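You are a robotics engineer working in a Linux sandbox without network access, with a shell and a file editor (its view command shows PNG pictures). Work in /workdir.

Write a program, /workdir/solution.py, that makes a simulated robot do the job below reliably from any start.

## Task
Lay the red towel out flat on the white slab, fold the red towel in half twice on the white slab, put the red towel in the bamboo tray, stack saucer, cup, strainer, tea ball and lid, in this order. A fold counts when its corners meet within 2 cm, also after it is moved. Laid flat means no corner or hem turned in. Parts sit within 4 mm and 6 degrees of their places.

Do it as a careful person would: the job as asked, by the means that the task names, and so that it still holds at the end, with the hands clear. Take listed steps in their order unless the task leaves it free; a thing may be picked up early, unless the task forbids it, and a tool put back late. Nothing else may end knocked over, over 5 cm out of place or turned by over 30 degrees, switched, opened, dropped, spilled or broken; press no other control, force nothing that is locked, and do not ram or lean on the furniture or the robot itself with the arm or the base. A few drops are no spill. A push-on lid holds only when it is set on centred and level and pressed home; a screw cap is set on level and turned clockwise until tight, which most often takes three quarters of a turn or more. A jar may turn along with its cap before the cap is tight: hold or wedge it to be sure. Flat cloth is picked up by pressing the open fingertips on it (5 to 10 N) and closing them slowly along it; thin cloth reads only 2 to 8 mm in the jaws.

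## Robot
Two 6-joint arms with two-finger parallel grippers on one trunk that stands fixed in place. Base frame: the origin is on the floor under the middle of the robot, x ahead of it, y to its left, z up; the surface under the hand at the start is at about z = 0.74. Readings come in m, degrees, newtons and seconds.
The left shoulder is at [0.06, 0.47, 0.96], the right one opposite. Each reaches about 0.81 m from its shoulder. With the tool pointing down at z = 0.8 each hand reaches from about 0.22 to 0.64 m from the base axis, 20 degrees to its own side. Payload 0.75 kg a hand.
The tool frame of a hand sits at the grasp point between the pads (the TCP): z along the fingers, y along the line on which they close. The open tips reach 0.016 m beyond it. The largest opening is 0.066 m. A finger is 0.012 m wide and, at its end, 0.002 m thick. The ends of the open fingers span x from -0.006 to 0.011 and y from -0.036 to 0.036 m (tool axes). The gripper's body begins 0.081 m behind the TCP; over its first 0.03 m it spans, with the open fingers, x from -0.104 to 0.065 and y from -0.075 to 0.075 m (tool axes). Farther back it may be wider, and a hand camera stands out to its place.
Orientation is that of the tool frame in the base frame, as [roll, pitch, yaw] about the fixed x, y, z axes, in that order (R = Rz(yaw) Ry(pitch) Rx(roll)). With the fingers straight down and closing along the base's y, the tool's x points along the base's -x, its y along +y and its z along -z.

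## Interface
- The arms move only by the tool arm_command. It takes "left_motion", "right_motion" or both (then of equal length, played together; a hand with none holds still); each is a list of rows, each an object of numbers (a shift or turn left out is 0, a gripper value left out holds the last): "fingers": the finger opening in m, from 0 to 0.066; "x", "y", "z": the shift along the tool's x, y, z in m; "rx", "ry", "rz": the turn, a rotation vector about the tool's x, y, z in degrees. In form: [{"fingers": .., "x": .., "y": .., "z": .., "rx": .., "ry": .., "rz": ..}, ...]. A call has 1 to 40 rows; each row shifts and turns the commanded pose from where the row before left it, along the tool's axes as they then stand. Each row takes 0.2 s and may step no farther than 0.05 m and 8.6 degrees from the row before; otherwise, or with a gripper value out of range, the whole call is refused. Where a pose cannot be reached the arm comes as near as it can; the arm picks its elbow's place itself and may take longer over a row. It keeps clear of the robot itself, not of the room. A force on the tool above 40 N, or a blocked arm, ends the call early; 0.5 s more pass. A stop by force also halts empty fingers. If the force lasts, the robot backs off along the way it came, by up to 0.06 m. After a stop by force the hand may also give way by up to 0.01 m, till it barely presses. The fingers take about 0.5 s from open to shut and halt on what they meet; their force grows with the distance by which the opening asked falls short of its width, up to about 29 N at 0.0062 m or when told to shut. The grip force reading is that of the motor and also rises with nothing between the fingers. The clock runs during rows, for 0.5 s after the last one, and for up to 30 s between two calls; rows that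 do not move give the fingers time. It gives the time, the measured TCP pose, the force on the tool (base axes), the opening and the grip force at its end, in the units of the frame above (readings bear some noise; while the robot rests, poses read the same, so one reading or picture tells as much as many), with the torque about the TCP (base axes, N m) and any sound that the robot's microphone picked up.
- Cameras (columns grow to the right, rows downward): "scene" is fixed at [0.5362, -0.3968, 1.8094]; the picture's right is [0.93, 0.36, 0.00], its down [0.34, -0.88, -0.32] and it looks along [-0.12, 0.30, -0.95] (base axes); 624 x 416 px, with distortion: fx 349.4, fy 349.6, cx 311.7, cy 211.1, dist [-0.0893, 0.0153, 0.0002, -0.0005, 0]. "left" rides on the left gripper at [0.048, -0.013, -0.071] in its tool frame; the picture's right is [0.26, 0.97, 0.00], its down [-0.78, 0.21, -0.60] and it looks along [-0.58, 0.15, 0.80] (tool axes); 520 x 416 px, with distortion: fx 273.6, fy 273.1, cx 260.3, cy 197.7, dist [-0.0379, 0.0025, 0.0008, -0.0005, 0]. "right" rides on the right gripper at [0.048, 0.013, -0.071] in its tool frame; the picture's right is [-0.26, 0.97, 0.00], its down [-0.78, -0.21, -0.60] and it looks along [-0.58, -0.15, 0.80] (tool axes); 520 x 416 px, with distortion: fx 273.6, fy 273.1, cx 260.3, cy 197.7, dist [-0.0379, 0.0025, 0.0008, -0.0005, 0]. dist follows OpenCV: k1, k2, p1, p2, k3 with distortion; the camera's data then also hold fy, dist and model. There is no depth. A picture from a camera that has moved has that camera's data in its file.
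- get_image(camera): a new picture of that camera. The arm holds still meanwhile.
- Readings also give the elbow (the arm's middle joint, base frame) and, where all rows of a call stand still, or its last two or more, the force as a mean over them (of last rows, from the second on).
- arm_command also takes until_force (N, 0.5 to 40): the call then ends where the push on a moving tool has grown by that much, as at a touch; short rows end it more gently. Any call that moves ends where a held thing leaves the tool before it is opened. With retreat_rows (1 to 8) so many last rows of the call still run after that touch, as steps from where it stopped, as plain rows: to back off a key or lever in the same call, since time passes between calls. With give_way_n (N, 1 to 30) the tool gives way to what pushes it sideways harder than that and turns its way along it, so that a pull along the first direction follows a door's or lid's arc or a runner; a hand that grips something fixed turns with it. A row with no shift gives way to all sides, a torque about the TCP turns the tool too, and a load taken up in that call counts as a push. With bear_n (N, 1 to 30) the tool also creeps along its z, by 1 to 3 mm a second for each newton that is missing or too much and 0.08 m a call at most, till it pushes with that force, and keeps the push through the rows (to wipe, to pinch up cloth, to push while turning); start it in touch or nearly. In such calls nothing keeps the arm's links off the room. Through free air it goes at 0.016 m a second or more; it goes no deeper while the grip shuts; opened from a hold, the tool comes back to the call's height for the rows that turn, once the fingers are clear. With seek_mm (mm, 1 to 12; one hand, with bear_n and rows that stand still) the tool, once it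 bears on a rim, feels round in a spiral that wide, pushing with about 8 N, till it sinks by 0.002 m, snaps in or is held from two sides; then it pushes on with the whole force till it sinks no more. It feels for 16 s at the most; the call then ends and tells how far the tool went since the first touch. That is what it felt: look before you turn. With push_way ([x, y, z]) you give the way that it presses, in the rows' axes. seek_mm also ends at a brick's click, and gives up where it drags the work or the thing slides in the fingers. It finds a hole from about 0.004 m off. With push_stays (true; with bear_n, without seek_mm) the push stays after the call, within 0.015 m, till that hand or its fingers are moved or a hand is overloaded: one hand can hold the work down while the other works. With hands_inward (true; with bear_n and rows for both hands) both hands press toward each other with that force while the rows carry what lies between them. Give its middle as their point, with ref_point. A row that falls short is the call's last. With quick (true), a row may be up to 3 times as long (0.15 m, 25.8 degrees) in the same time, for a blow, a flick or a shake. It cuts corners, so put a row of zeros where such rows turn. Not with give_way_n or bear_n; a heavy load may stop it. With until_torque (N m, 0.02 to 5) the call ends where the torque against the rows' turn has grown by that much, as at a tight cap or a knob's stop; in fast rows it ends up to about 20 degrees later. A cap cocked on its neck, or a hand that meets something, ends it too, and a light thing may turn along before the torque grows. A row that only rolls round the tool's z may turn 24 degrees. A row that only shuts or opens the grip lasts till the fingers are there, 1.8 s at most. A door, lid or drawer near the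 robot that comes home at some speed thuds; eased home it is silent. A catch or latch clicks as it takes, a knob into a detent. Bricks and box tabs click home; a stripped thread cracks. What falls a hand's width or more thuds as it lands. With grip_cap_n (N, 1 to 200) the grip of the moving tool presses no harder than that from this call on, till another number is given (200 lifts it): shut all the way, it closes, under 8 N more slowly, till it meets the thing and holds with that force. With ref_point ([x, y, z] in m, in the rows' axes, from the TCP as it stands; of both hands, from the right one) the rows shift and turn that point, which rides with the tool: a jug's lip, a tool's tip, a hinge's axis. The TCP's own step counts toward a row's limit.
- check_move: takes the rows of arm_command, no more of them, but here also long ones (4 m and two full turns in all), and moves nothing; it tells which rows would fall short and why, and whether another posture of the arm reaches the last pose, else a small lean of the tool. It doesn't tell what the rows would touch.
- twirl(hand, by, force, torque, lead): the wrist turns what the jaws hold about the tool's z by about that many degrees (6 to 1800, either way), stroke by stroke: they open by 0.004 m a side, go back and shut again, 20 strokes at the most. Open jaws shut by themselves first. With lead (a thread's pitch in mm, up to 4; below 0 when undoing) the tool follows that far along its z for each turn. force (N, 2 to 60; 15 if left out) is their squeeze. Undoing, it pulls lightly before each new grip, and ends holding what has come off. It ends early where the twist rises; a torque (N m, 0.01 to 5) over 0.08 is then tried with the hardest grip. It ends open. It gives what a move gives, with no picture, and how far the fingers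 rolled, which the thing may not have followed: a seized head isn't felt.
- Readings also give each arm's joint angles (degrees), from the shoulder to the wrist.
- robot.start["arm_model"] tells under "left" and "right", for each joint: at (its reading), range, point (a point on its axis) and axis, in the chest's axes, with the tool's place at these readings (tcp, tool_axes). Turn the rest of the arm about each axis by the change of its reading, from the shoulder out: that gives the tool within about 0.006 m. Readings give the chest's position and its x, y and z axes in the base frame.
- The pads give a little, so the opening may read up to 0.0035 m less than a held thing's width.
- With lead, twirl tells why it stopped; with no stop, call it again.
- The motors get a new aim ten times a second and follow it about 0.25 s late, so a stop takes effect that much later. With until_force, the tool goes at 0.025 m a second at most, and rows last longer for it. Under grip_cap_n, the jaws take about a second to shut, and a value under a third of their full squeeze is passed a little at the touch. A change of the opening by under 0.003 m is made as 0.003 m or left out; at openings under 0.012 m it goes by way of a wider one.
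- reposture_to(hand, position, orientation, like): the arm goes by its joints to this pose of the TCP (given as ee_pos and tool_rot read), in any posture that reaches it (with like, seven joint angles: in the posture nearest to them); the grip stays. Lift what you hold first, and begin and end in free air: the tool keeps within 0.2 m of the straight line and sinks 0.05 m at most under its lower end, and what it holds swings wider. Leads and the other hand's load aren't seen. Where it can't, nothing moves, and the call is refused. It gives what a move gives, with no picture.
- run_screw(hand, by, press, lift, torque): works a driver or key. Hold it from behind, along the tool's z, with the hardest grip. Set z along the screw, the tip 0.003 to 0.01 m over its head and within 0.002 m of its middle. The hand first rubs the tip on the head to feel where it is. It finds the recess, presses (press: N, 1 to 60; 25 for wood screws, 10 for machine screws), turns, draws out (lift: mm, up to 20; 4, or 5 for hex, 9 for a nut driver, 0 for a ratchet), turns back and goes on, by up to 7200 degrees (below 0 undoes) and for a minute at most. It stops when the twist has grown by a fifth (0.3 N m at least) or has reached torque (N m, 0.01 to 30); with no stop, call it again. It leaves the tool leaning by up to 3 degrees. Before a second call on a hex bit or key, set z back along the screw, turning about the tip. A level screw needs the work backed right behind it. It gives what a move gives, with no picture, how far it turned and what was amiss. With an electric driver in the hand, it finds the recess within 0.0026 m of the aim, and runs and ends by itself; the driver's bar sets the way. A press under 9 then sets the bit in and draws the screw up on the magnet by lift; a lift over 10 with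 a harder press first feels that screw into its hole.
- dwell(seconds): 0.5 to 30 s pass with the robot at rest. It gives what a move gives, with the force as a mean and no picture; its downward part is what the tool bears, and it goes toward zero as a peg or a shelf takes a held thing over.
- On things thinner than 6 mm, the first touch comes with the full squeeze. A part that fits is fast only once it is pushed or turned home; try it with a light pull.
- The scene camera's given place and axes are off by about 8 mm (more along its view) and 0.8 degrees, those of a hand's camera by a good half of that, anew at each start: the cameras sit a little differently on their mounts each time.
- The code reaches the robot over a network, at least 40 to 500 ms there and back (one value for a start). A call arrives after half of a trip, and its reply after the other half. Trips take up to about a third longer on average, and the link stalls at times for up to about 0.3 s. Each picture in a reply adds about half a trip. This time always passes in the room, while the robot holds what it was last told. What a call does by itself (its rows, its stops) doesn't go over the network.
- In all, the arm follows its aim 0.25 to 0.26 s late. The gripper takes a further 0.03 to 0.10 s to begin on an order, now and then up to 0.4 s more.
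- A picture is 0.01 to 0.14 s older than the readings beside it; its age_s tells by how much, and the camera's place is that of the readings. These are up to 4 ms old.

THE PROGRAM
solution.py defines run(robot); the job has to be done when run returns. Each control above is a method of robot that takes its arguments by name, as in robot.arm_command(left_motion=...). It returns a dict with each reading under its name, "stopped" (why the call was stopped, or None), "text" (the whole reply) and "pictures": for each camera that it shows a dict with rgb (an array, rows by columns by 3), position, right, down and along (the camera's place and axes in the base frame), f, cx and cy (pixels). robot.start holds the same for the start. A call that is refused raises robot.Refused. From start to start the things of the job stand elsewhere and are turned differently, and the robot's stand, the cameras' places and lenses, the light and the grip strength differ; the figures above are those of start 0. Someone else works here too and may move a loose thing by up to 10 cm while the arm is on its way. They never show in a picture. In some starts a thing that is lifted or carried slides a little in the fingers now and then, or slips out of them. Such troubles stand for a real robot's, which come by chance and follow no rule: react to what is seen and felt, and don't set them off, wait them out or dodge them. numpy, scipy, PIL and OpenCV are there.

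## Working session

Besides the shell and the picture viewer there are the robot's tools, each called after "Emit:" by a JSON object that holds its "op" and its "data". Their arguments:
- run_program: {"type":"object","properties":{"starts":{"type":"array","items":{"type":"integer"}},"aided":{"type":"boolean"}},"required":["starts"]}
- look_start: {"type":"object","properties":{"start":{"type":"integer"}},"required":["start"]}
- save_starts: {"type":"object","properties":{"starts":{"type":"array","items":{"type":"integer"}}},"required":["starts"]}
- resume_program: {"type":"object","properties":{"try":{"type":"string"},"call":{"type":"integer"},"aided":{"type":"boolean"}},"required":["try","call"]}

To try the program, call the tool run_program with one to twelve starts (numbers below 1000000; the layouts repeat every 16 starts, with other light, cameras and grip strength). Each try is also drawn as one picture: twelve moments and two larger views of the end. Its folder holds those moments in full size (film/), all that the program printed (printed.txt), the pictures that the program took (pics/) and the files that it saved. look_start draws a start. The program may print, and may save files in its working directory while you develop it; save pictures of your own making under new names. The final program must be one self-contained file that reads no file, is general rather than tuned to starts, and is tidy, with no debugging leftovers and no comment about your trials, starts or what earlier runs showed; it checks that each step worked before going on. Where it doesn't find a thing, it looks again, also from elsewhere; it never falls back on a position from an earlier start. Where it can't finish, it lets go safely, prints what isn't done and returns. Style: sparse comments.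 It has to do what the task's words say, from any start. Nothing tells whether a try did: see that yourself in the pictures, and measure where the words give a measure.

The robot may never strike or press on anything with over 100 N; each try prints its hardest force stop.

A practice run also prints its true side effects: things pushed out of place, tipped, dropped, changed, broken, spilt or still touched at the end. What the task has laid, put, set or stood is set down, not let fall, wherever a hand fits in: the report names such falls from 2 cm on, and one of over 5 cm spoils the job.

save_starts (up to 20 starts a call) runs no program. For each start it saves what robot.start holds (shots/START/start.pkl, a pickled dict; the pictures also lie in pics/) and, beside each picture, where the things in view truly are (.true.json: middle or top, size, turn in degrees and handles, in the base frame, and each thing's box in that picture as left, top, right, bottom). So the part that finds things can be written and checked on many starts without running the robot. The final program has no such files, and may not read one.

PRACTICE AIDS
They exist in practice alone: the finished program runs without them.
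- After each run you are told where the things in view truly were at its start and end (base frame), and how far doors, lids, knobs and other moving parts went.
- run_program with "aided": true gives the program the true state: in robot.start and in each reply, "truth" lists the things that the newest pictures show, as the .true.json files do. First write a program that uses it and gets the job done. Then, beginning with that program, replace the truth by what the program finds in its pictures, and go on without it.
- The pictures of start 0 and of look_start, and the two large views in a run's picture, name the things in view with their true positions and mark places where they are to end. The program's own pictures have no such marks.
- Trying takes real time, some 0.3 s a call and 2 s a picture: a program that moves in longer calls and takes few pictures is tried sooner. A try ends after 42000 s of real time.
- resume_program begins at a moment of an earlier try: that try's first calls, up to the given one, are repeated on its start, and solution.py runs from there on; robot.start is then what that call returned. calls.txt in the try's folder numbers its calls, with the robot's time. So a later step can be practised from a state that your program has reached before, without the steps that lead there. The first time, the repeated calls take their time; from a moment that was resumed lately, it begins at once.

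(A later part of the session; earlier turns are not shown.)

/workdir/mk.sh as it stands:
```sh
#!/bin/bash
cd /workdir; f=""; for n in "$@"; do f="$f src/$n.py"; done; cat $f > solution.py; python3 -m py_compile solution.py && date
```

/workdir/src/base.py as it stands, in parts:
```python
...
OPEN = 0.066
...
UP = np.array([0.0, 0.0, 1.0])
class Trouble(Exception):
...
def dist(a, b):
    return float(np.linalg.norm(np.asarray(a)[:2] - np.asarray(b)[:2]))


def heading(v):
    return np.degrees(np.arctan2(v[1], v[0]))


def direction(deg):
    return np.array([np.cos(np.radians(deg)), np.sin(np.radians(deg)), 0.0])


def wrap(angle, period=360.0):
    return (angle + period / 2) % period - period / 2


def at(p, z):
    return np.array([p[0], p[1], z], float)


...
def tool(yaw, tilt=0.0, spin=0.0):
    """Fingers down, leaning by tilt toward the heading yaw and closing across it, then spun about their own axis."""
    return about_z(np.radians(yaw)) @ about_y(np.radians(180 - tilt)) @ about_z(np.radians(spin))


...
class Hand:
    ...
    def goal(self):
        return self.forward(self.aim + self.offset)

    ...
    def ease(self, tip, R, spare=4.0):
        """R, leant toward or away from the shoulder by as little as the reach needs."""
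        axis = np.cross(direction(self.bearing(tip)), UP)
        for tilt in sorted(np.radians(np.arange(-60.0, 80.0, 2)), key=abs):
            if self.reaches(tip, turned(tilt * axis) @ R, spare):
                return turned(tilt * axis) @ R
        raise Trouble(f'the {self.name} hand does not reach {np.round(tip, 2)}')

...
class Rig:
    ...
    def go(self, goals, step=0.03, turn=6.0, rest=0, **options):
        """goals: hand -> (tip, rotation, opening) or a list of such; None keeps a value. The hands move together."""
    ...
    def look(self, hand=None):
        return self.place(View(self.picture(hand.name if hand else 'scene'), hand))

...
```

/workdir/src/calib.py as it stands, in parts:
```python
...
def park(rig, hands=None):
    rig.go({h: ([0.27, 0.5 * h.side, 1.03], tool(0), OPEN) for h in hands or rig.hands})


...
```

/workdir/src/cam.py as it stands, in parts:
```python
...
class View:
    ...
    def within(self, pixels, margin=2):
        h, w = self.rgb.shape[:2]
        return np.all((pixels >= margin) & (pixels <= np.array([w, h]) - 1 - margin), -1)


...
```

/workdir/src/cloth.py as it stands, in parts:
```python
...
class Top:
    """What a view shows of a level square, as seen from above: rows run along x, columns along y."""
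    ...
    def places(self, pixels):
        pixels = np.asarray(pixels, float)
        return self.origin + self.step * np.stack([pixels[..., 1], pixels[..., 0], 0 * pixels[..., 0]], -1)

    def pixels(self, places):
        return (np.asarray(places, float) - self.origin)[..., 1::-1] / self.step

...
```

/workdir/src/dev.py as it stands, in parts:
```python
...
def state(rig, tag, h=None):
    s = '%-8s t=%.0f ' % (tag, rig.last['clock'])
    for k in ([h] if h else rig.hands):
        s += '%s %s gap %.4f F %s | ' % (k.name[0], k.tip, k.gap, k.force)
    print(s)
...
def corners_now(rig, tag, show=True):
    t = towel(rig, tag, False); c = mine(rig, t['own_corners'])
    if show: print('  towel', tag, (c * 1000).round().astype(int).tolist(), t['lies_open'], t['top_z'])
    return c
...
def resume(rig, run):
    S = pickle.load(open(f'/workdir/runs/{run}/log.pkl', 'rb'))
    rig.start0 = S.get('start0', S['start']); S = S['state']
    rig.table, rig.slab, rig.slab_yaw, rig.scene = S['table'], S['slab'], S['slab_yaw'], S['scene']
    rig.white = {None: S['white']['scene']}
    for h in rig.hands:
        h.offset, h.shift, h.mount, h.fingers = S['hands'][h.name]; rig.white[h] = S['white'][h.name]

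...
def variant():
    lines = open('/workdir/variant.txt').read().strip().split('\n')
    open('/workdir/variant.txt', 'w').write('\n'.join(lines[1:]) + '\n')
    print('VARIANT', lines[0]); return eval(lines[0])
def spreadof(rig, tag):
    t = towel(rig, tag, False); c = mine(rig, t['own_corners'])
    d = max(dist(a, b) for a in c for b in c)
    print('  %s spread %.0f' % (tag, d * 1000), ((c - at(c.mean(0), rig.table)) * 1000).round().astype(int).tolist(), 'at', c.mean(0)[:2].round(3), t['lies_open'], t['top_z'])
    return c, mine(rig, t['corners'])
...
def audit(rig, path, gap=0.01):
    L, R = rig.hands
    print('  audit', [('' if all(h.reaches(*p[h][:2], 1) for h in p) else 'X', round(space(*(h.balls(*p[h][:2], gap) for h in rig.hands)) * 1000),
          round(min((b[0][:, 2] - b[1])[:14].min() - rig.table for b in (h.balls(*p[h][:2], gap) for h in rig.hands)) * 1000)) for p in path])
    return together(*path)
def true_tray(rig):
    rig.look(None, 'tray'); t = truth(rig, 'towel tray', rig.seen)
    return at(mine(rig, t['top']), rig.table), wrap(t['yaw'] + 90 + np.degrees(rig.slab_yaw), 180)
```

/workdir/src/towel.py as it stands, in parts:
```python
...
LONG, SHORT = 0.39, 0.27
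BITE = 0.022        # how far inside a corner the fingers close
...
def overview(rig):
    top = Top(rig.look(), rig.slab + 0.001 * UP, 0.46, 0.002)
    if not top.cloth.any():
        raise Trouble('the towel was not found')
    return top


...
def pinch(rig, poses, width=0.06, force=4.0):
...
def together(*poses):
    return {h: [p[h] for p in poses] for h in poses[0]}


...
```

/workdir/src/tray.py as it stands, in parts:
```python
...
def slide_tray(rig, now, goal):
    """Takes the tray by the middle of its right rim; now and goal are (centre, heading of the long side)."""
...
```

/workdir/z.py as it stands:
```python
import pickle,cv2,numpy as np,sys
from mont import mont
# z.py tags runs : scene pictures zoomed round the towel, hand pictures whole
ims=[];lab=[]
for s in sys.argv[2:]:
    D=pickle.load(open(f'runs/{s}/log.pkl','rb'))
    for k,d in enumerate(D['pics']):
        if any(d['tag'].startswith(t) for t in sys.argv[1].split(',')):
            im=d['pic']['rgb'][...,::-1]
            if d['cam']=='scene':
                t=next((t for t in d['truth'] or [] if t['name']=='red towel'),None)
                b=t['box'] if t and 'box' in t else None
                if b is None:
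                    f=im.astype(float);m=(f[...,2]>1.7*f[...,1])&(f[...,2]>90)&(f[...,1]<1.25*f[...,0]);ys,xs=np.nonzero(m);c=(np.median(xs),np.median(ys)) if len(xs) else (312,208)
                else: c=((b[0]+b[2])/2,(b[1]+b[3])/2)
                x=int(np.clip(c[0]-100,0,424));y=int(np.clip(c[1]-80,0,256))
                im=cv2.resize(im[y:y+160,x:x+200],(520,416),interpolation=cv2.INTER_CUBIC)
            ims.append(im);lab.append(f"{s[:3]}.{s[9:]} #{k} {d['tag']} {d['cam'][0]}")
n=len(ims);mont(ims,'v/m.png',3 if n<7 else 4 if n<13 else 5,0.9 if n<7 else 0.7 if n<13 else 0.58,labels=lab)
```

View /workdir/v/m.png

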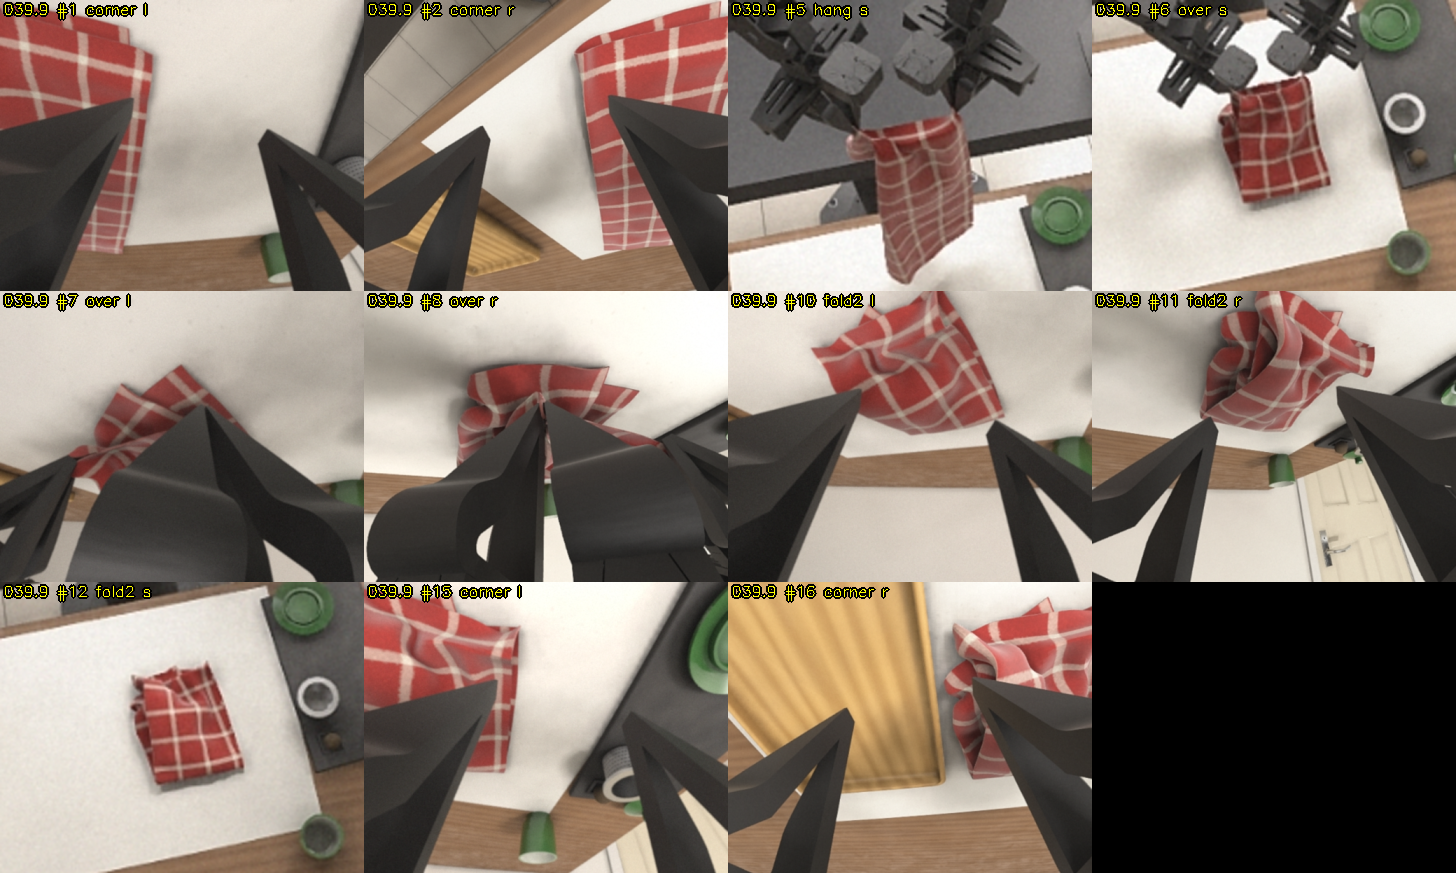

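```bash
cd /workdir
cat > src/fold.py <<'E'


# ---------------------------------------------------------------- folding

INSET = BITE * 0.707


def on_edge(rig, middle, yaw, height, apart):
    """Both hands at the corners of an edge that runs across the heading yaw, leaning apart where it is short."""
    lean = 28 if apart < 0.2 else 0
    spots = {h: at(middle + h.side * apart / 2 * direction(yaw + 90), rig.table + height) for h in rig.hands}
    return {h: (p, h.ease(p, tool(yaw - 45 * h.side, lean))) for h, p in spots.items()}


def edge_between(rig, spots):
    a, b = spots[rig.left], spots[rig.right]
    return (a + b) / 2, heading(a - b) - 90, dist(a, b)


def outer_corner(rig, h, guess, yaw, tag='corner'):
    """Where the outermost lines of all layers meet at this hand's corner of an edge, and whether all of it is in view."""
    top = Top(rig.look(h, tag), at(guess, rig.table + 0.002), 0.1, 0.0008)
    axes = np.array([direction(yaw), direction(yaw - 90 * h.side)])
    spots = np.argwhere(top.cloth)
    local = (top.places(spots[:, ::-1]) - guess) @ axes.T
    corner = np.zeros(2)
    for _ in range(3):
        near = np.all(local < corner + 0.04, 1)
        if near.sum() < 100:
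            return None, False
        corner = np.percentile(local[near], 0.3, axis=0)
    point = at(guess + corner @ axes, rig.table)
    seen = top.view.within(top.view.pixels(point), 4)
    print('   ', tag, h.name, (point * 1000).round()[:2], seen)
    return point, seen


def see_edge(rig, guess, tag='corner'):
    middle, yaw, width = edge_between(rig, guess)
    spots = {h: at(middle + 0.015 * direction(yaw) + h.side * max(width / 2, 0.088) * direction(yaw + 90), rig.table + 0.09) for h in rig.hands}
    rig.go({h: (p, h.ease(p, tool(yaw)), OPEN) for h, p in spots.items()}, rest=1)
    return {h: outer_corner(rig, h, guess[h], yaw, tag)[0] for h in rig.hands}


def take_edge(rig, guess):
    """Grips the two corners of an edge through all layers. Gives its middle, heading and width."""
    corners = see_edge(rig, guess)
    if any(c is None for c in corners.values()):
        return None
    middle, yaw, width = edge_between(rig, corners)
    poses = on_edge(rig, middle + INSET * direction(yaw), yaw, 0.0, width - 2 * INSET)
    audit(rig, [poses], 0.062)
    rig.go({h: (p + 0.08 * UP + 0.03 * h.side * direction(yaw + 90), R) for h, (p, R) in poses.items()})
    if not pinch(rig, poses, 0.062, 2):
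        return None
    return middle, yaw, width


def hoist(rig, edge, middle, yaw, height):
    """Lifts the held edge till the cloth hangs free, takes it to middle and draws it taut. Gives the hands' distance."""
    start, first, width = edge
    apart = width - 2 * INSET + 0.03
    rig.go(on_edge(rig, start + 0.025 * direction(first), first, 0.06, apart), step=0.006, free=False)
    w0 = dist(rig.left.tip, rig.right.tip)
    apart = w0 + 0.008
    start = start + 0.05 * direction(first)
    path = [on_edge(rig, start, first, 0.5 * height, apart)]
    path += [on_edge(rig, start + s * (middle - start), first + s * (yaw - first), height, apart) for s in np.linspace(0, 1, 4)]
    rig.go(audit(rig, path), step=0.025, free=False)
    print('  taut', width - 2 * INSET, w0, dist(rig.left.tip, rig.right.tip), rig.left.gap, rig.right.gap)
    return apart


def fold_over(rig, edge, tail, yaw, length):
    """Lays the hanging end down at tail, and the held edge on top of it."""
    way, drop = direction(yaw), length - INSET
    apart = hoist(rig, edge, tail - 0.1 * drop * way, yaw, drop + 0.04)
    corners_now(rig, 'hang')
    path = [(-0.19, 1.0), (0.03, 0.92), (0.3, 0.77), (0.58, 0.51), (0.37, 0.43), (0.22, 0.33)]
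    rig.go(audit(rig, [on_edge(rig, tail + s * drop * way, yaw, h * drop, apart) for s, h in path]), step=0.02, free=False)
    corners_now(rig, 'over')
    for ahead in (0.04, 0.02, 0.0, -0.02):
        rig.go(on_edge(rig, tail + ahead * way, yaw, 0.05, apart), step=0.015, rest=1, free=False)
        corners = {h: outer_corner(rig, h, tail + h.side * edge[2] / 2 * direction(yaw + 90), yaw, 'over') for h in rig.hands}
        if all(seen for _, seen in corners.values()):
            break
    else:
        raise Trouble('no tail')
    tail, yaw, width = edge_between(rig, {h: c[0] for h, c in corners.items()})
    way = direction(yaw)
    rig.go(audit(rig, [on_edge(rig, tail + s * way, yaw, h, w) for s, h, w in [(0.01, 0.03, apart), (0.004, 0.014, apart), (0.008, 0.005, width - 0.022)]]), step=0.01, free=False)
    corners_now(rig, 'down'); state(rig, 'down')
    rig.go({h: [(None, None, 0.015), (None, None, 0.03), (None, None, 0.045), (h.goal[0] + 0.06 * UP,)] for h in rig.hands}, step=0.015, free=False)
    return tail, yaw, width


def press(rig, spots):
    """Presses the shut fingertips on each hand's spots in turn."""
    path = []
    for poses in spots:
        path += [{h: (p + z * UP, R, 0.0) for h, (p, R) in poses.items()} for z in (0.035, 0.015, -0.003, -0.003, 0.035)]
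    rig.go(together(*path), step=0.012, free=False)


def box_of(top):
    """Corners of the least rectangle round the cloth, counter-clockwise."""
    points = top.places(np.argwhere(top.cloth)[:, ::-1])[:, :2].astype(np.float32)
    box = np.array([at(p, top.origin[2]) for p in cv2.boxPoints(cv2.minAreaRect(points))])
    return box if np.cross(box[1] - box[0], box[2] - box[1])[2] > 0 else box[::-1]


def edge_facing(rig, box, yaw):
    """The two corners of the edge from which the cloth lies most nearly toward yaw."""
    k = min(range(4), key=lambda k: abs(wrap(heading(box[k - 1] - box[k]) - 90 - yaw)))
    return {rig.left: box[k - 1], rig.right: box[k]}


def ends(rig, middle, yaw, width):
    return {h: middle + h.side * width / 2 * direction(yaw + 90) for h in rig.hands}


def lay_in(rig, edge, centre, yaw, length):
    """Lays the packet into the tray, drawing its held edge toward the robot."""
    way, drop = direction(yaw), length - INSET
    end = centre - (length / 2 - INSET) * way
    apart = hoist(rig, edge, end + drop * way, yaw, drop + 0.06)
    corners_now(rig, 'hang')
    path = [(1.0, 1.0), (0.8, 0.85), (0.45, 0.5), (0.12, 0.15), (0.0, 0.0)]
    rig.go(audit(rig, [on_edge(rig, end + s * drop * way, yaw, 0.014 + h * drop, apart - 0.008 * (h == 0)) for s, h in path]), step=0.015, free=False)
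    spreadof(rig, 'down')
    rig.go({h: [(None, None, 0.012), (None, None, 0.024), (None, None, 0.036), (h.goal[0] + 0.06 * UP,)] for h in rig.hands}, step=0.015, free=False)
E
cat > src/e20.py <<'E'

def job(rig):
    L, R = rig.hands
    resume(rig, '019_start9'); z = rig.table; V = variant()
    slide_tray(rig, true_tray(rig), (np.array([0.43, -0.42, z]), 0.0))
    P = {h: at([0.42, 0.01 + h.side * 0.15], z) for h in rig.hands}
    rig.go({h: [(p + 0.1 * UP, tool(0, 0, 90 * h.side), 0.03), (p + 0.015 * UP,)] for h, p in P.items()})
    rig.go({h: (p - 0.008 * UP,) for h, p in P.items()}, step=0.007, free=False)
    rig.go({h: (p - 0.008 * UP - [0, 0.05, 0],) for h, p in P.items()}, step=0.01, free=False)
    rig.go({h: (h.goal[0] + 0.1 * UP,) for h in rig.hands}); park(rig)
    edge = take_edge(rig, edge_facing(rig, box_of(overview(rig)), 0))
    if not edge: return
    a = 50
    tail, yaw, width = fold_over(rig, edge, np.array([0.29, 0.02, z]) + LONG / 2 * direction(a - 90), a, SHORT)
    see_edge(rig, ends(rig, tail, yaw, width), 'fold1'); corners_now(rig, 'fold1')
    press(rig, [on_edge(rig, tail + s * direction(yaw), yaw, 0, width - 2 * s) for s in (0.022, 0.009)])
    see_edge(rig, ends(rig, tail, yaw, width), 'iron'); park(rig); corners_now(rig, 'iron')
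E
echo "dict()" > variant.txt; ./mk.sh base cam calib cloth dev towel tray fold e20
```

```text
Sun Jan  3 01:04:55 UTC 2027
```

Emit:
{"op": "resume_program", "data": {"try": "019_start9", "call": 131, "aided": true}}

```text
start 9: the program ran to its end; ended at 295 s after 46 calls; force stops 0; side effects: towel tray was pushed out of place; picture: runs/040_start9/film.png
truly, at the start (base frame, m): red towel middle [0.563, 0.052, 0.76], its own corners [[0.603, 0.163, 0.741], [0.512, 0.047, 0.741], [0.54, -0.07, 0.741], [0.663, 0.089, 0.741]], 22% lying open; white slab top [0.448, -0.02, 0.74], turned -90.0 degrees; towel tray top [0.435, -0.298, 0.746], turned -84.0 degrees; green saucer middle [0.303, 0.278, 0.757], turned -137.0 degrees; green tea cup middle [0.668, 0.216, 0.773], turned -141.0 degrees; tea strainer middle [0.464, 0.261, 0.771], turned 169.0 degrees; pressed tea ball middle [0.53, 0.27, 0.762], turned -87.0 degrees; green cup lid middle [0.551, 0.357, 0.766], turned -88.0 degrees; bamboo tray middle [0.435, -0.298, 0.751], turned -84.0 degrees
truly, at the end (base frame, m): red towel middle [0.485, -0.061, 0.745], its own corners [[0.61, -0.224, 0.741], [0.296, 0.02, 0.741], [0.302, 0.014, 0.744], [0.605, -0.225, 0.744]], 47% lying open; white slab top [0.448, -0.02, 0.74], turned -90.0 degrees; towel tray top [0.423, -0.419, 0.746], turned -91.0 degrees; green saucer middle [0.303, 0.278, 0.757], turned -137.0 degrees; green tea cup middle [0.668, 0.216, 0.773], turned -141.0 degrees; tea strainer middle [0.464, 0.261, 0.771], turned 169.0 degrees; pressed tea ball middle [0.53, 0.27, 0.762], turned -87.0 degrees; green cup lid middle [0.551, 0.357, 0.766], turned -88.0 degrees; bamboo tray middle [0.423, -0.419,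 0.751], turned -91.0 degrees; tea board middle [0.415, 0.309, 0.747], turned -86.0 degrees
VARIANT dict()
    corner left [297. 171.] True
    corner right [ 282. -219.] True
  audit [('', 173, 88)]
!! call not played 254.8 stopped in row 7 (right hand): the held thing left the tool; the commanded pose is now the measured one []
  pinch left down [-9.3 -7.4  0.4] shut [-13.6 -10.7   0. ] gap 0.0016 t 258.0
  pinch right down [-5.4  4.5 -0.7] shut [-6.3  4.7 -0.8] gap 0.0016 t 258.0
  audit [('', 194, 235), ('', 194, 382), ('', 194, 382), ('', 194, 382), ('', 185, 370)]
  taut 0.35943407826720053 0.37241067464763106 0.3679988669568918 0.0016 0.0016
  towel hang [[603, -171, 794], [305, 32, 799], [274, -2, 1033], [561, -235, 1050]] 0.12 1.051
  audit [('', 194, 342), ('', 185, 310), ('', 179, 254), ('', 178, 163), ('', 180, 167), ('', 186, 160)]
  towel over [[587, -222, 740], [295, 33, 740], [324, 60, 826], [610, -176, 838]] 0.48 0.844
    over left [292.  31.] True
    over right [ 583. -226.] True
  audit [('', 194, 118), ('', 194, 102), ('', 180, 93)]
  towel down [[591, -222, 740], [294, 33, 740], [301, 30, 747], [579, -212, 761]] 0.46 0.769
down     t=275 l [0.3058 0.029  0.7465] gap 0.0016 F [-4.7  8.   2.9] | r [ 0.5782 -0.2111  0.7409] gap 0.0016 F [-12.8  -5.7   3.1] | 
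    fold1 left [294.  21.] True
    fold1 right [ 605. -227.] True
  towel fold1 [[612, -219, 740], [296, 21, 740], [303, 15, 742], [608, -218, 747]] 0.47 0.767
    iron left [294.  21.] True
    iron right [ 603. -229.] True
  towel iron [[612, -219, 740], [296, 22, 740], [302, 16, 743], [607, -220, 743]] 0.47 0.767
```

```bash
cd /workdir; python3 z.py hang,over,down,fold,iron 040_start9; tail -1 runs/040_start9/calls.txt
```

```text
177 294.8 s get_image
```

View /workdir/v/m.png

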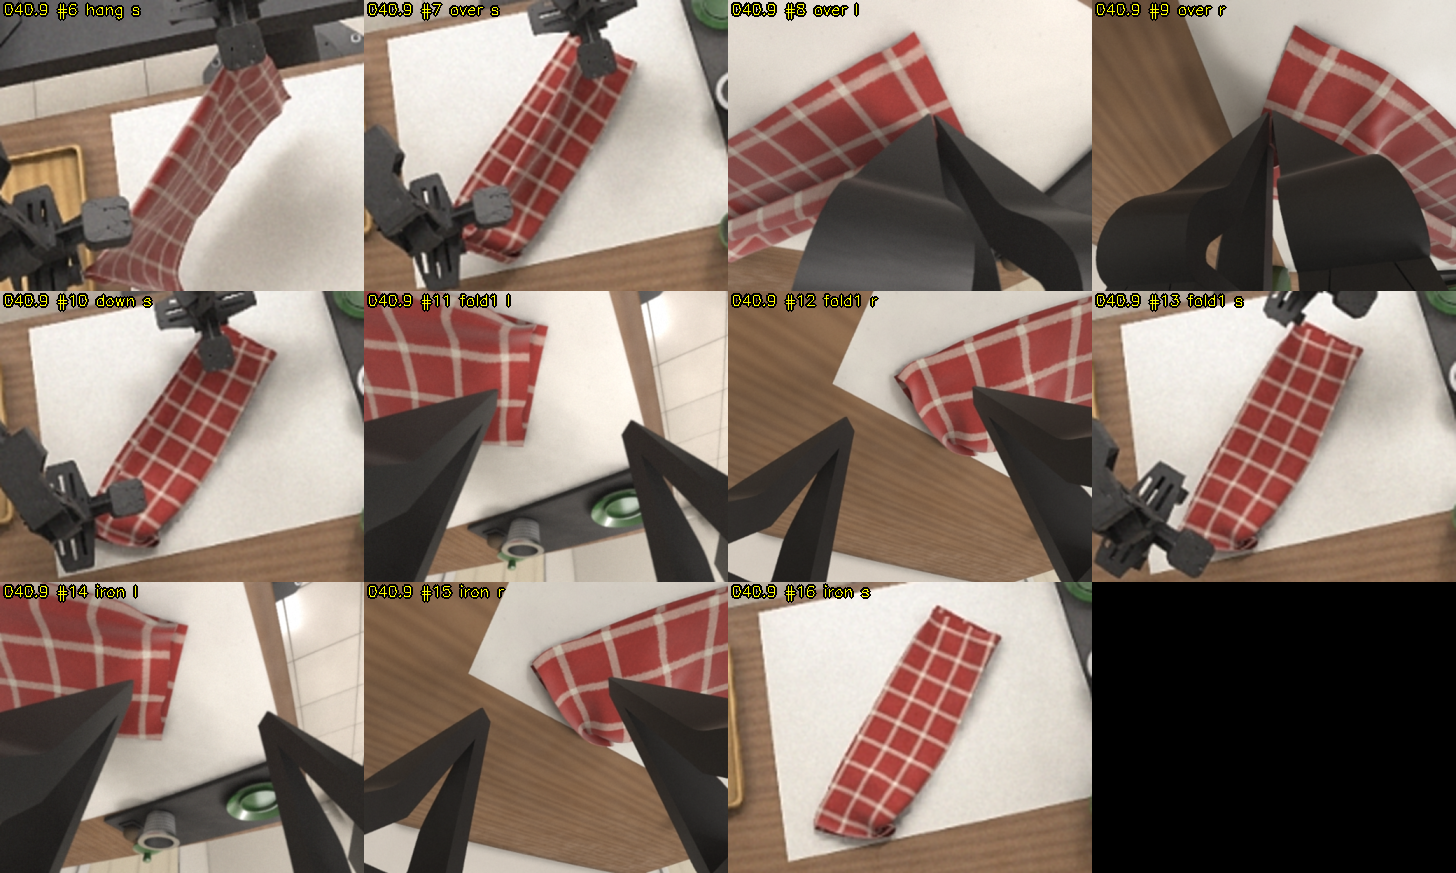

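```bash
cd /workdir && wc -l src/*.py && cat mk.sh && cat src/base.py
```

```text
  271 src/base.py
  118 src/calib.py
  111 src/cam.py
   89 src/cloth.py
   83 src/dev.py
   28 src/e1.py
   28 src/e10.py
   29 src/e11.py
   33 src/e12.py
   15 src/e13.py
   29 src/e14.py
   27 src/e15.py
   30 src/e16.py
   32 src/e17.py
   23 src/e18.py
   20 src/e19.py
   53 src/e2.py
   17 src/e20.py
   17 src/e3.py
   18 src/e4.py
   44 src/e5.py
   53 src/e6.py
   22 src/e7.py
   35 src/e8.py
    8 src/e9.py
  131 src/fold.py
  192 src/towel.py
   20 src/tray.py
   73 src/x.py
 1649 total
#!/bin/bash
cd /workdir; f=""; for n in "$@"; do f="$f src/$n.py"; done; cat $f > solution.py; python3 -m py_compile solution.py && date
import numpy as np
import cv2
from scipy import ndimage, optimize
from scipy.spatial.transform import Rotation as Rot

TIP = np.array([0.003, 0.0, 0.016])     # middle of the fingertips, tool axes
UPPER, FORE, WRIST = np.array([0.0595, 0.0, 0.3]), 0.3, 0.2
LOW = np.radians([-170, -100, 24, -170, 16, -172])
HIGH = np.radians([170, 68, 174, 170, 123, 172])
BAND = np.radians([0.12, 0.7, 0.4, 0.25, 0.22, 0.15])      # how far friction holds a joint behind its order
STIFF = np.array([45.0, 160, 140, 12, 35, 12])              # N m a radian
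BODY_BALLS = [(x, y, -0.089, 0.017) for x in (-0.014, 0.014) for y in (-0.06, -0.03, 0, 0.03, 0.06)] + \
             [(-0.085, 0, -0.115, 0.031), (-0.045, 0, -0.125, 0.02), (0, 0, -0.125, 0.032), (0, 0, -0.16, 0.032)]
FINGER_BALLS = [(0.003, 0.001, 0.011, 0.006), (0.002, 0.005, -0.004, 0.011), (0.001, 0.008, -0.027, 0.018), (0, 0.008, -0.055, 0.027)]
OPEN = 0.066
SLAB = (0.4, 0.5)
UP = np.array([0.0, 0.0, 1.0])


class Trouble(Exception):
    pass


# ---------------------------------------------------------------- geometry

def unit(v):
    v = np.asarray(v, float)
    return v / max(np.linalg.norm(v), 1e-9)


def dist(a, b):
    return float(np.linalg.norm(np.asarray(a)[:2] - np.asarray(b)[:2]))


def heading(v):
    return np.degrees(np.arctan2(v[1], v[0]))


def direction(deg):
    return np.array([np.cos(np.radians(deg)), np.sin(np.radians(deg)), 0.0])


def wrap(angle, period=360.0):
    return (angle + period / 2) % period - period / 2


def at(p, z):
    return np.array([p[0], p[1], z], float)


def about_y(a):
    c, s = np.cos(a), np.sin(a)
    return np.array([[c, 0, s], [0, 1, 0], [-s, 0, c]])


def about_z(a):
    c, s = np.cos(a), np.sin(a)
    return np.array([[c, -s, 0], [s, c, 0], [0, 0, 1]])


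def turned(vector):
    return cv2.Rodrigues(np.array(vector, float))[0]


def turn_between(Ra, Rb):
    return Rot.from_matrix(Ra.T @ Rb).as_rotvec()


def tool(yaw, tilt=0.0, spin=0.0):
    """Fingers down, leaning by tilt toward the heading yaw and closing across it, then spun about their own axis."""
    return about_z(np.radians(yaw)) @ about_y(np.radians(180 - tilt)) @ about_z(np.radians(spin))


# ---------------------------------------------------------------- arms

class Hand:
    """Poses are those of the fingertips' middle; joint vectors are in radians, without the offsets the motors don't see."""

    def __init__(self, name, start):
        self.name, self.side = name, 1.0 if name == 'left' else -1.0
        self.shoulder = np.array(start['chest position'], float) + start['arm_model'][name]['point'][1]
        self.offset, self.shift = np.zeros(6), np.zeros(3)
        self.mount = None
        self.read(start)
        self.order = self.aim = self.slack = self.q

    def links(self, q):
        upper = about_z(q[0]) @ about_y(q[1])
        fore = upper @ about_y(q[2])
        R = fore @ about_z(q[3]) @ about_y(q[4]) @ about_z(q[5])
        elbow = self.shoulder + self.shift + upper @ UPPER
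        wrist = elbow + FORE * fore[:, 2]
        return elbow, wrist, wrist + WRIST * R[:, 2], R

    def forward(self, q):
        _, _, tcp, R = self.links(q)
        return tcp + R @ TIP, R

    def inverse(self, tip, R, near):
        w = tip - R @ TIP - WRIST * R[:, 2] - self.shoulder - self.shift
        upper, crook = np.linalg.norm(UPPER), np.arctan2(UPPER[0], UPPER[2])
        bend = np.arccos(np.clip((w @ w - upper ** 2 - FORE ** 2) / (2 * upper * FORE), -1, 1))
        rise = np.arctan2(np.hypot(w[0], w[1]), w[2]) - np.arctan2(FORE * np.sin(bend), upper + FORE * np.cos(bend))
        arm = [np.arctan2(w[1], w[0]), rise - crook, bend + crook]
        M = (about_z(arm[0]) @ about_y(arm[1] + arm[2])).T @ R
        a, b, c = np.arctan2(M[1, 2], M[0, 2]), np.arccos(np.clip(M[2, 2], -1, 1)), np.arctan2(M[2, 1], -M[2, 0])
        return near + wrap(np.array(arm + [a, b, c]) - near, 2 * np.pi)

    def read(self, reply):
        n, s = self.name, -self.side
        j = reply[n + '_joint angles']
        R = Rot.from_euler('xyz', reply[n + '_tool_rot'], degrees=True).as_matrix()
        rough = np.radians([s * j[0], j[1], j[3], s * j[4], j[5], s * j[6]])
        fine = self.inverse(reply[n + '_ee_pos'] + self.shift + R @ TIP, R, rough)
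        self.q = fine if np.abs(fine - rough).max() < 0.01 else rough
        self.gap, self.force = reply[n + '_finger_gap'], np.array(reply[n + '_ft_force'], float)

    def order_for(self, aim):
        """The order that brings the joints to aim: friction holds each a dead band behind its order, at slack."""
        change = aim - self.slack
        moves = np.abs(change) > 0.15 * BAND
        self.slack = np.where(moves, self.slack + change, self.slack)
        self.order = np.where(moves, self.slack + np.sign(change) * BAND, self.order)
        self.aim = aim
        return self.order

    def row(self, a, b):
        (_, _, p, R), (_, _, p2, R2) = self.links(a), self.links(b)
        return [*map(float, R.T @ (p2 - p)), *map(float, np.degrees(turn_between(R, R2)))]

    def pushing(self, force):
        """The aim at which the soft joints push with this force where the fingertips are held up."""
        tip = self.forward(self.aim)[0]
        return self.aim + np.array([(self.forward(self.aim + 1e-4 * e)[0] - tip) @ force for e in np.eye(6)]) / 1e-4 / STIFF

    @property
    def pose(self):
        return self.forward(self.q + self.offset)

    @property
    def tip(self):
        return self.pose[0]

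    @property
    def goal(self):
        return self.forward(self.aim + self.offset)

    def bearing(self, p):
        return heading(np.asarray(p)[:2] - self.shoulder[:2])

    def reaches(self, tip, R, spare=0.0):
        q = self.inverse(np.asarray(tip, float), R, np.array([0, 0, 1, 0, 1.0, 0]))
        return bool(np.all(q > LOW + np.radians(spare)) and np.all(q < HIGH - np.radians(spare)))

    def tilt_for(self, tip, yaw, wish=0.0):
        """The tilt nearest to wish with which tip is reached with ease, or None."""
        tilts = sorted(np.arange(-45.0, 80.0), key=lambda t: abs(t - wish))
        return next((t for t in tilts if self.reaches(tip, tool(yaw, t), 4)), None)

    def lean(self, tip, yaw=None, wish=0.0):
        yaw = self.bearing(tip) if yaw is None else yaw
        tilt = self.tilt_for(tip, yaw, wish)
        if tilt is None:
            raise Trouble(f'the {self.name} hand does not reach {np.round(tip, 2)}')
        return tool(yaw, tilt)

    def ease(self, tip, R, spare=4.0):
        """R, leant toward or away from the shoulder by as little as the reach needs."""
        axis = np.cross(direction(self.bearing(tip)), UP)
        for tilt in sorted(np.radians(np.arange(-60.0, 80.0, 2)), key=abs):
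            if self.reaches(tip, turned(tilt * axis) @ R, spare):
                return turned(tilt * axis) @ R
        raise Trouble(f'the {self.name} hand does not reach {np.round(tip, 2)}')

    def balls(self, tip, R, gap=OPEN):
        """Centres and radii of balls that fill the hand and the forearm."""
        fingers = [(x, s * (gap / 2 + y), z, r) for s in (-1, 1) for x, y, z, r in FINGER_BALLS]
        own = np.array(BODY_BALLS + fingers + [(0.05, -0.013 * self.side, -0.073, 0.017)])
        elbow, wrist, tcp, _ = self.links(self.inverse(np.asarray(tip, float), R, np.array([0, 0, 1, 0, 1.0, 0])))
        return np.r_[tcp + own[:, :3] @ R.T, np.linspace(wrist, elbow, 7)], np.r_[own[:, 3], [0.035] * 7]


def space(a, b):
    """Least distance between two sets of balls."""
    return float((np.linalg.norm(a[0][:, None] - b[0], axis=2) - a[1][:, None] - b[1]).min())


class Rig:
    def __init__(self, robot):
        self.robot = robot
        self.left, self.right = Hand('left', robot.start), Hand('right', robot.start)
        self.hands = (self.left, self.right)
        self.last = robot.start
        self.table = 0.74
        self.scene = None
        self.white = {}

    def send(self, tracks, free=True, **options):
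        """tracks: hand -> [(joints, opening)], one a row. True if all rows were played."""
        rows = {h: [] for h in tracks}
        for steps in zip(*tracks.values()):
            before = {h: h.order for h in tracks}
            moves = {h: h.order_for(aim) - before[h] for h, (aim, _) in zip(tracks, steps)}
            sizes = [np.linalg.norm(np.reshape(h.row(before[h], h.order), (2, 3)), axis=1) for h in tracks]
            n = int(np.max(sizes / np.array([0.045, 7.8]))) + 1
            for h, (_, opening) in zip(tracks, steps):
                for k in range(n):
                    row = dict(zip(('x', 'y', 'z', 'rx', 'ry', 'rz'), h.row(before[h] + moves[h] * k / n, before[h] + moves[h] * (k + 1) / n)))
                    rows[h].append(row if opening is None else dict(row, fingers=float(np.clip(opening, 0, OPEN))))
        played = True
        for k in range(0, len(rows[h]), 40):
            if played:
                self.last = self.robot.arm_command(**{h.name + '_motion': r[k:k + 40] for h, r in rows.items()}, **options)
                played = not (self.last['stopped'] or 'short by' in self.last['text'])
        for h in self.hands:
            h.read(self.last)
        for h in tracks:
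            if not played:
                h.order = h.aim = h.slack = h.q
            elif free:
                h.order, h.slack = h.order + h.q - h.slack, h.q
        return played

    def go(self, goals, step=0.03, turn=6.0, rest=0, **options):
        """goals: hand -> (tip, rotation, opening) or a list of such; None keeps a value. The hands move together."""
        goals = {h: g if isinstance(g, list) else [g] for h, g in goals.items()}
        tracks = {h: [] for h in goals}
        now = {h: h.goal for h in goals}
        for k in range(len(next(iter(goals.values())))):
            legs, n = {}, 1
            for h, g in goals.items():
                tip, R, opening = (tuple(g[k]) + (None, None))[:3]
                tip, R = now[h][0] if tip is None else np.asarray(tip, float), now[h][1] if R is None else R
                legs[h] = (*now[h], tip, turn_between(now[h][1], R), opening)
                n = max(n, np.linalg.norm(tip - now[h][0]) / step, np.degrees(np.linalg.norm(legs[h][3])) / turn)
                now[h] = (tip, R)
            n = int(np.ceil(n - 1e-6))
            for h, (a, Ra, b, w, opening) in legs.items():
                for i in range(1, n + 1):
                    near, tip = (tracks[h][-1][0] if tracks[h] else h.aim) + h.offset, a + (b - a) * i / n
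                    q = h.inverse(tip, h.ease(tip, Ra @ turned(w * i / n), 0), near)
                    tracks[h].append((q - h.offset, opening))
        return self.send({h: t + [t[-1]] * rest for h, t in tracks.items()}, **options)

    def settle(self, hands, within=0.0015, tries=3):
        """Repeats the last aim, till the fingertips are there."""
        for _ in range(tries):
            off = [h for h in hands if np.linalg.norm(h.tip - h.goal[0]) > within]
            if off:
                self.send({h: [(h.aim, None)] * 2 for h in off})

    def picture(self, camera):
        self.seen = self.robot.get_image(camera=camera)
        return self.seen['pictures'][camera]

    def look(self, hand=None):
        return self.place(View(self.picture(hand.name if hand else 'scene'), hand))

    def place(self, view):
        hand = view.hand
        if self.scene is None:
            return view
        view.white = self.white[hand]
        view.clear = np.ones(view.rgb.shape[:2], np.uint8)
        if hand:
            _, _, tcp, R = hand.links(hand.q + hand.offset)
            view.p, view.R = tcp + R @ hand.mount[0], R @ hand.mount[1]
            view.clear[hand.fingers] = 0
        else:
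            view.p, view.R = self.scene
        return view
```

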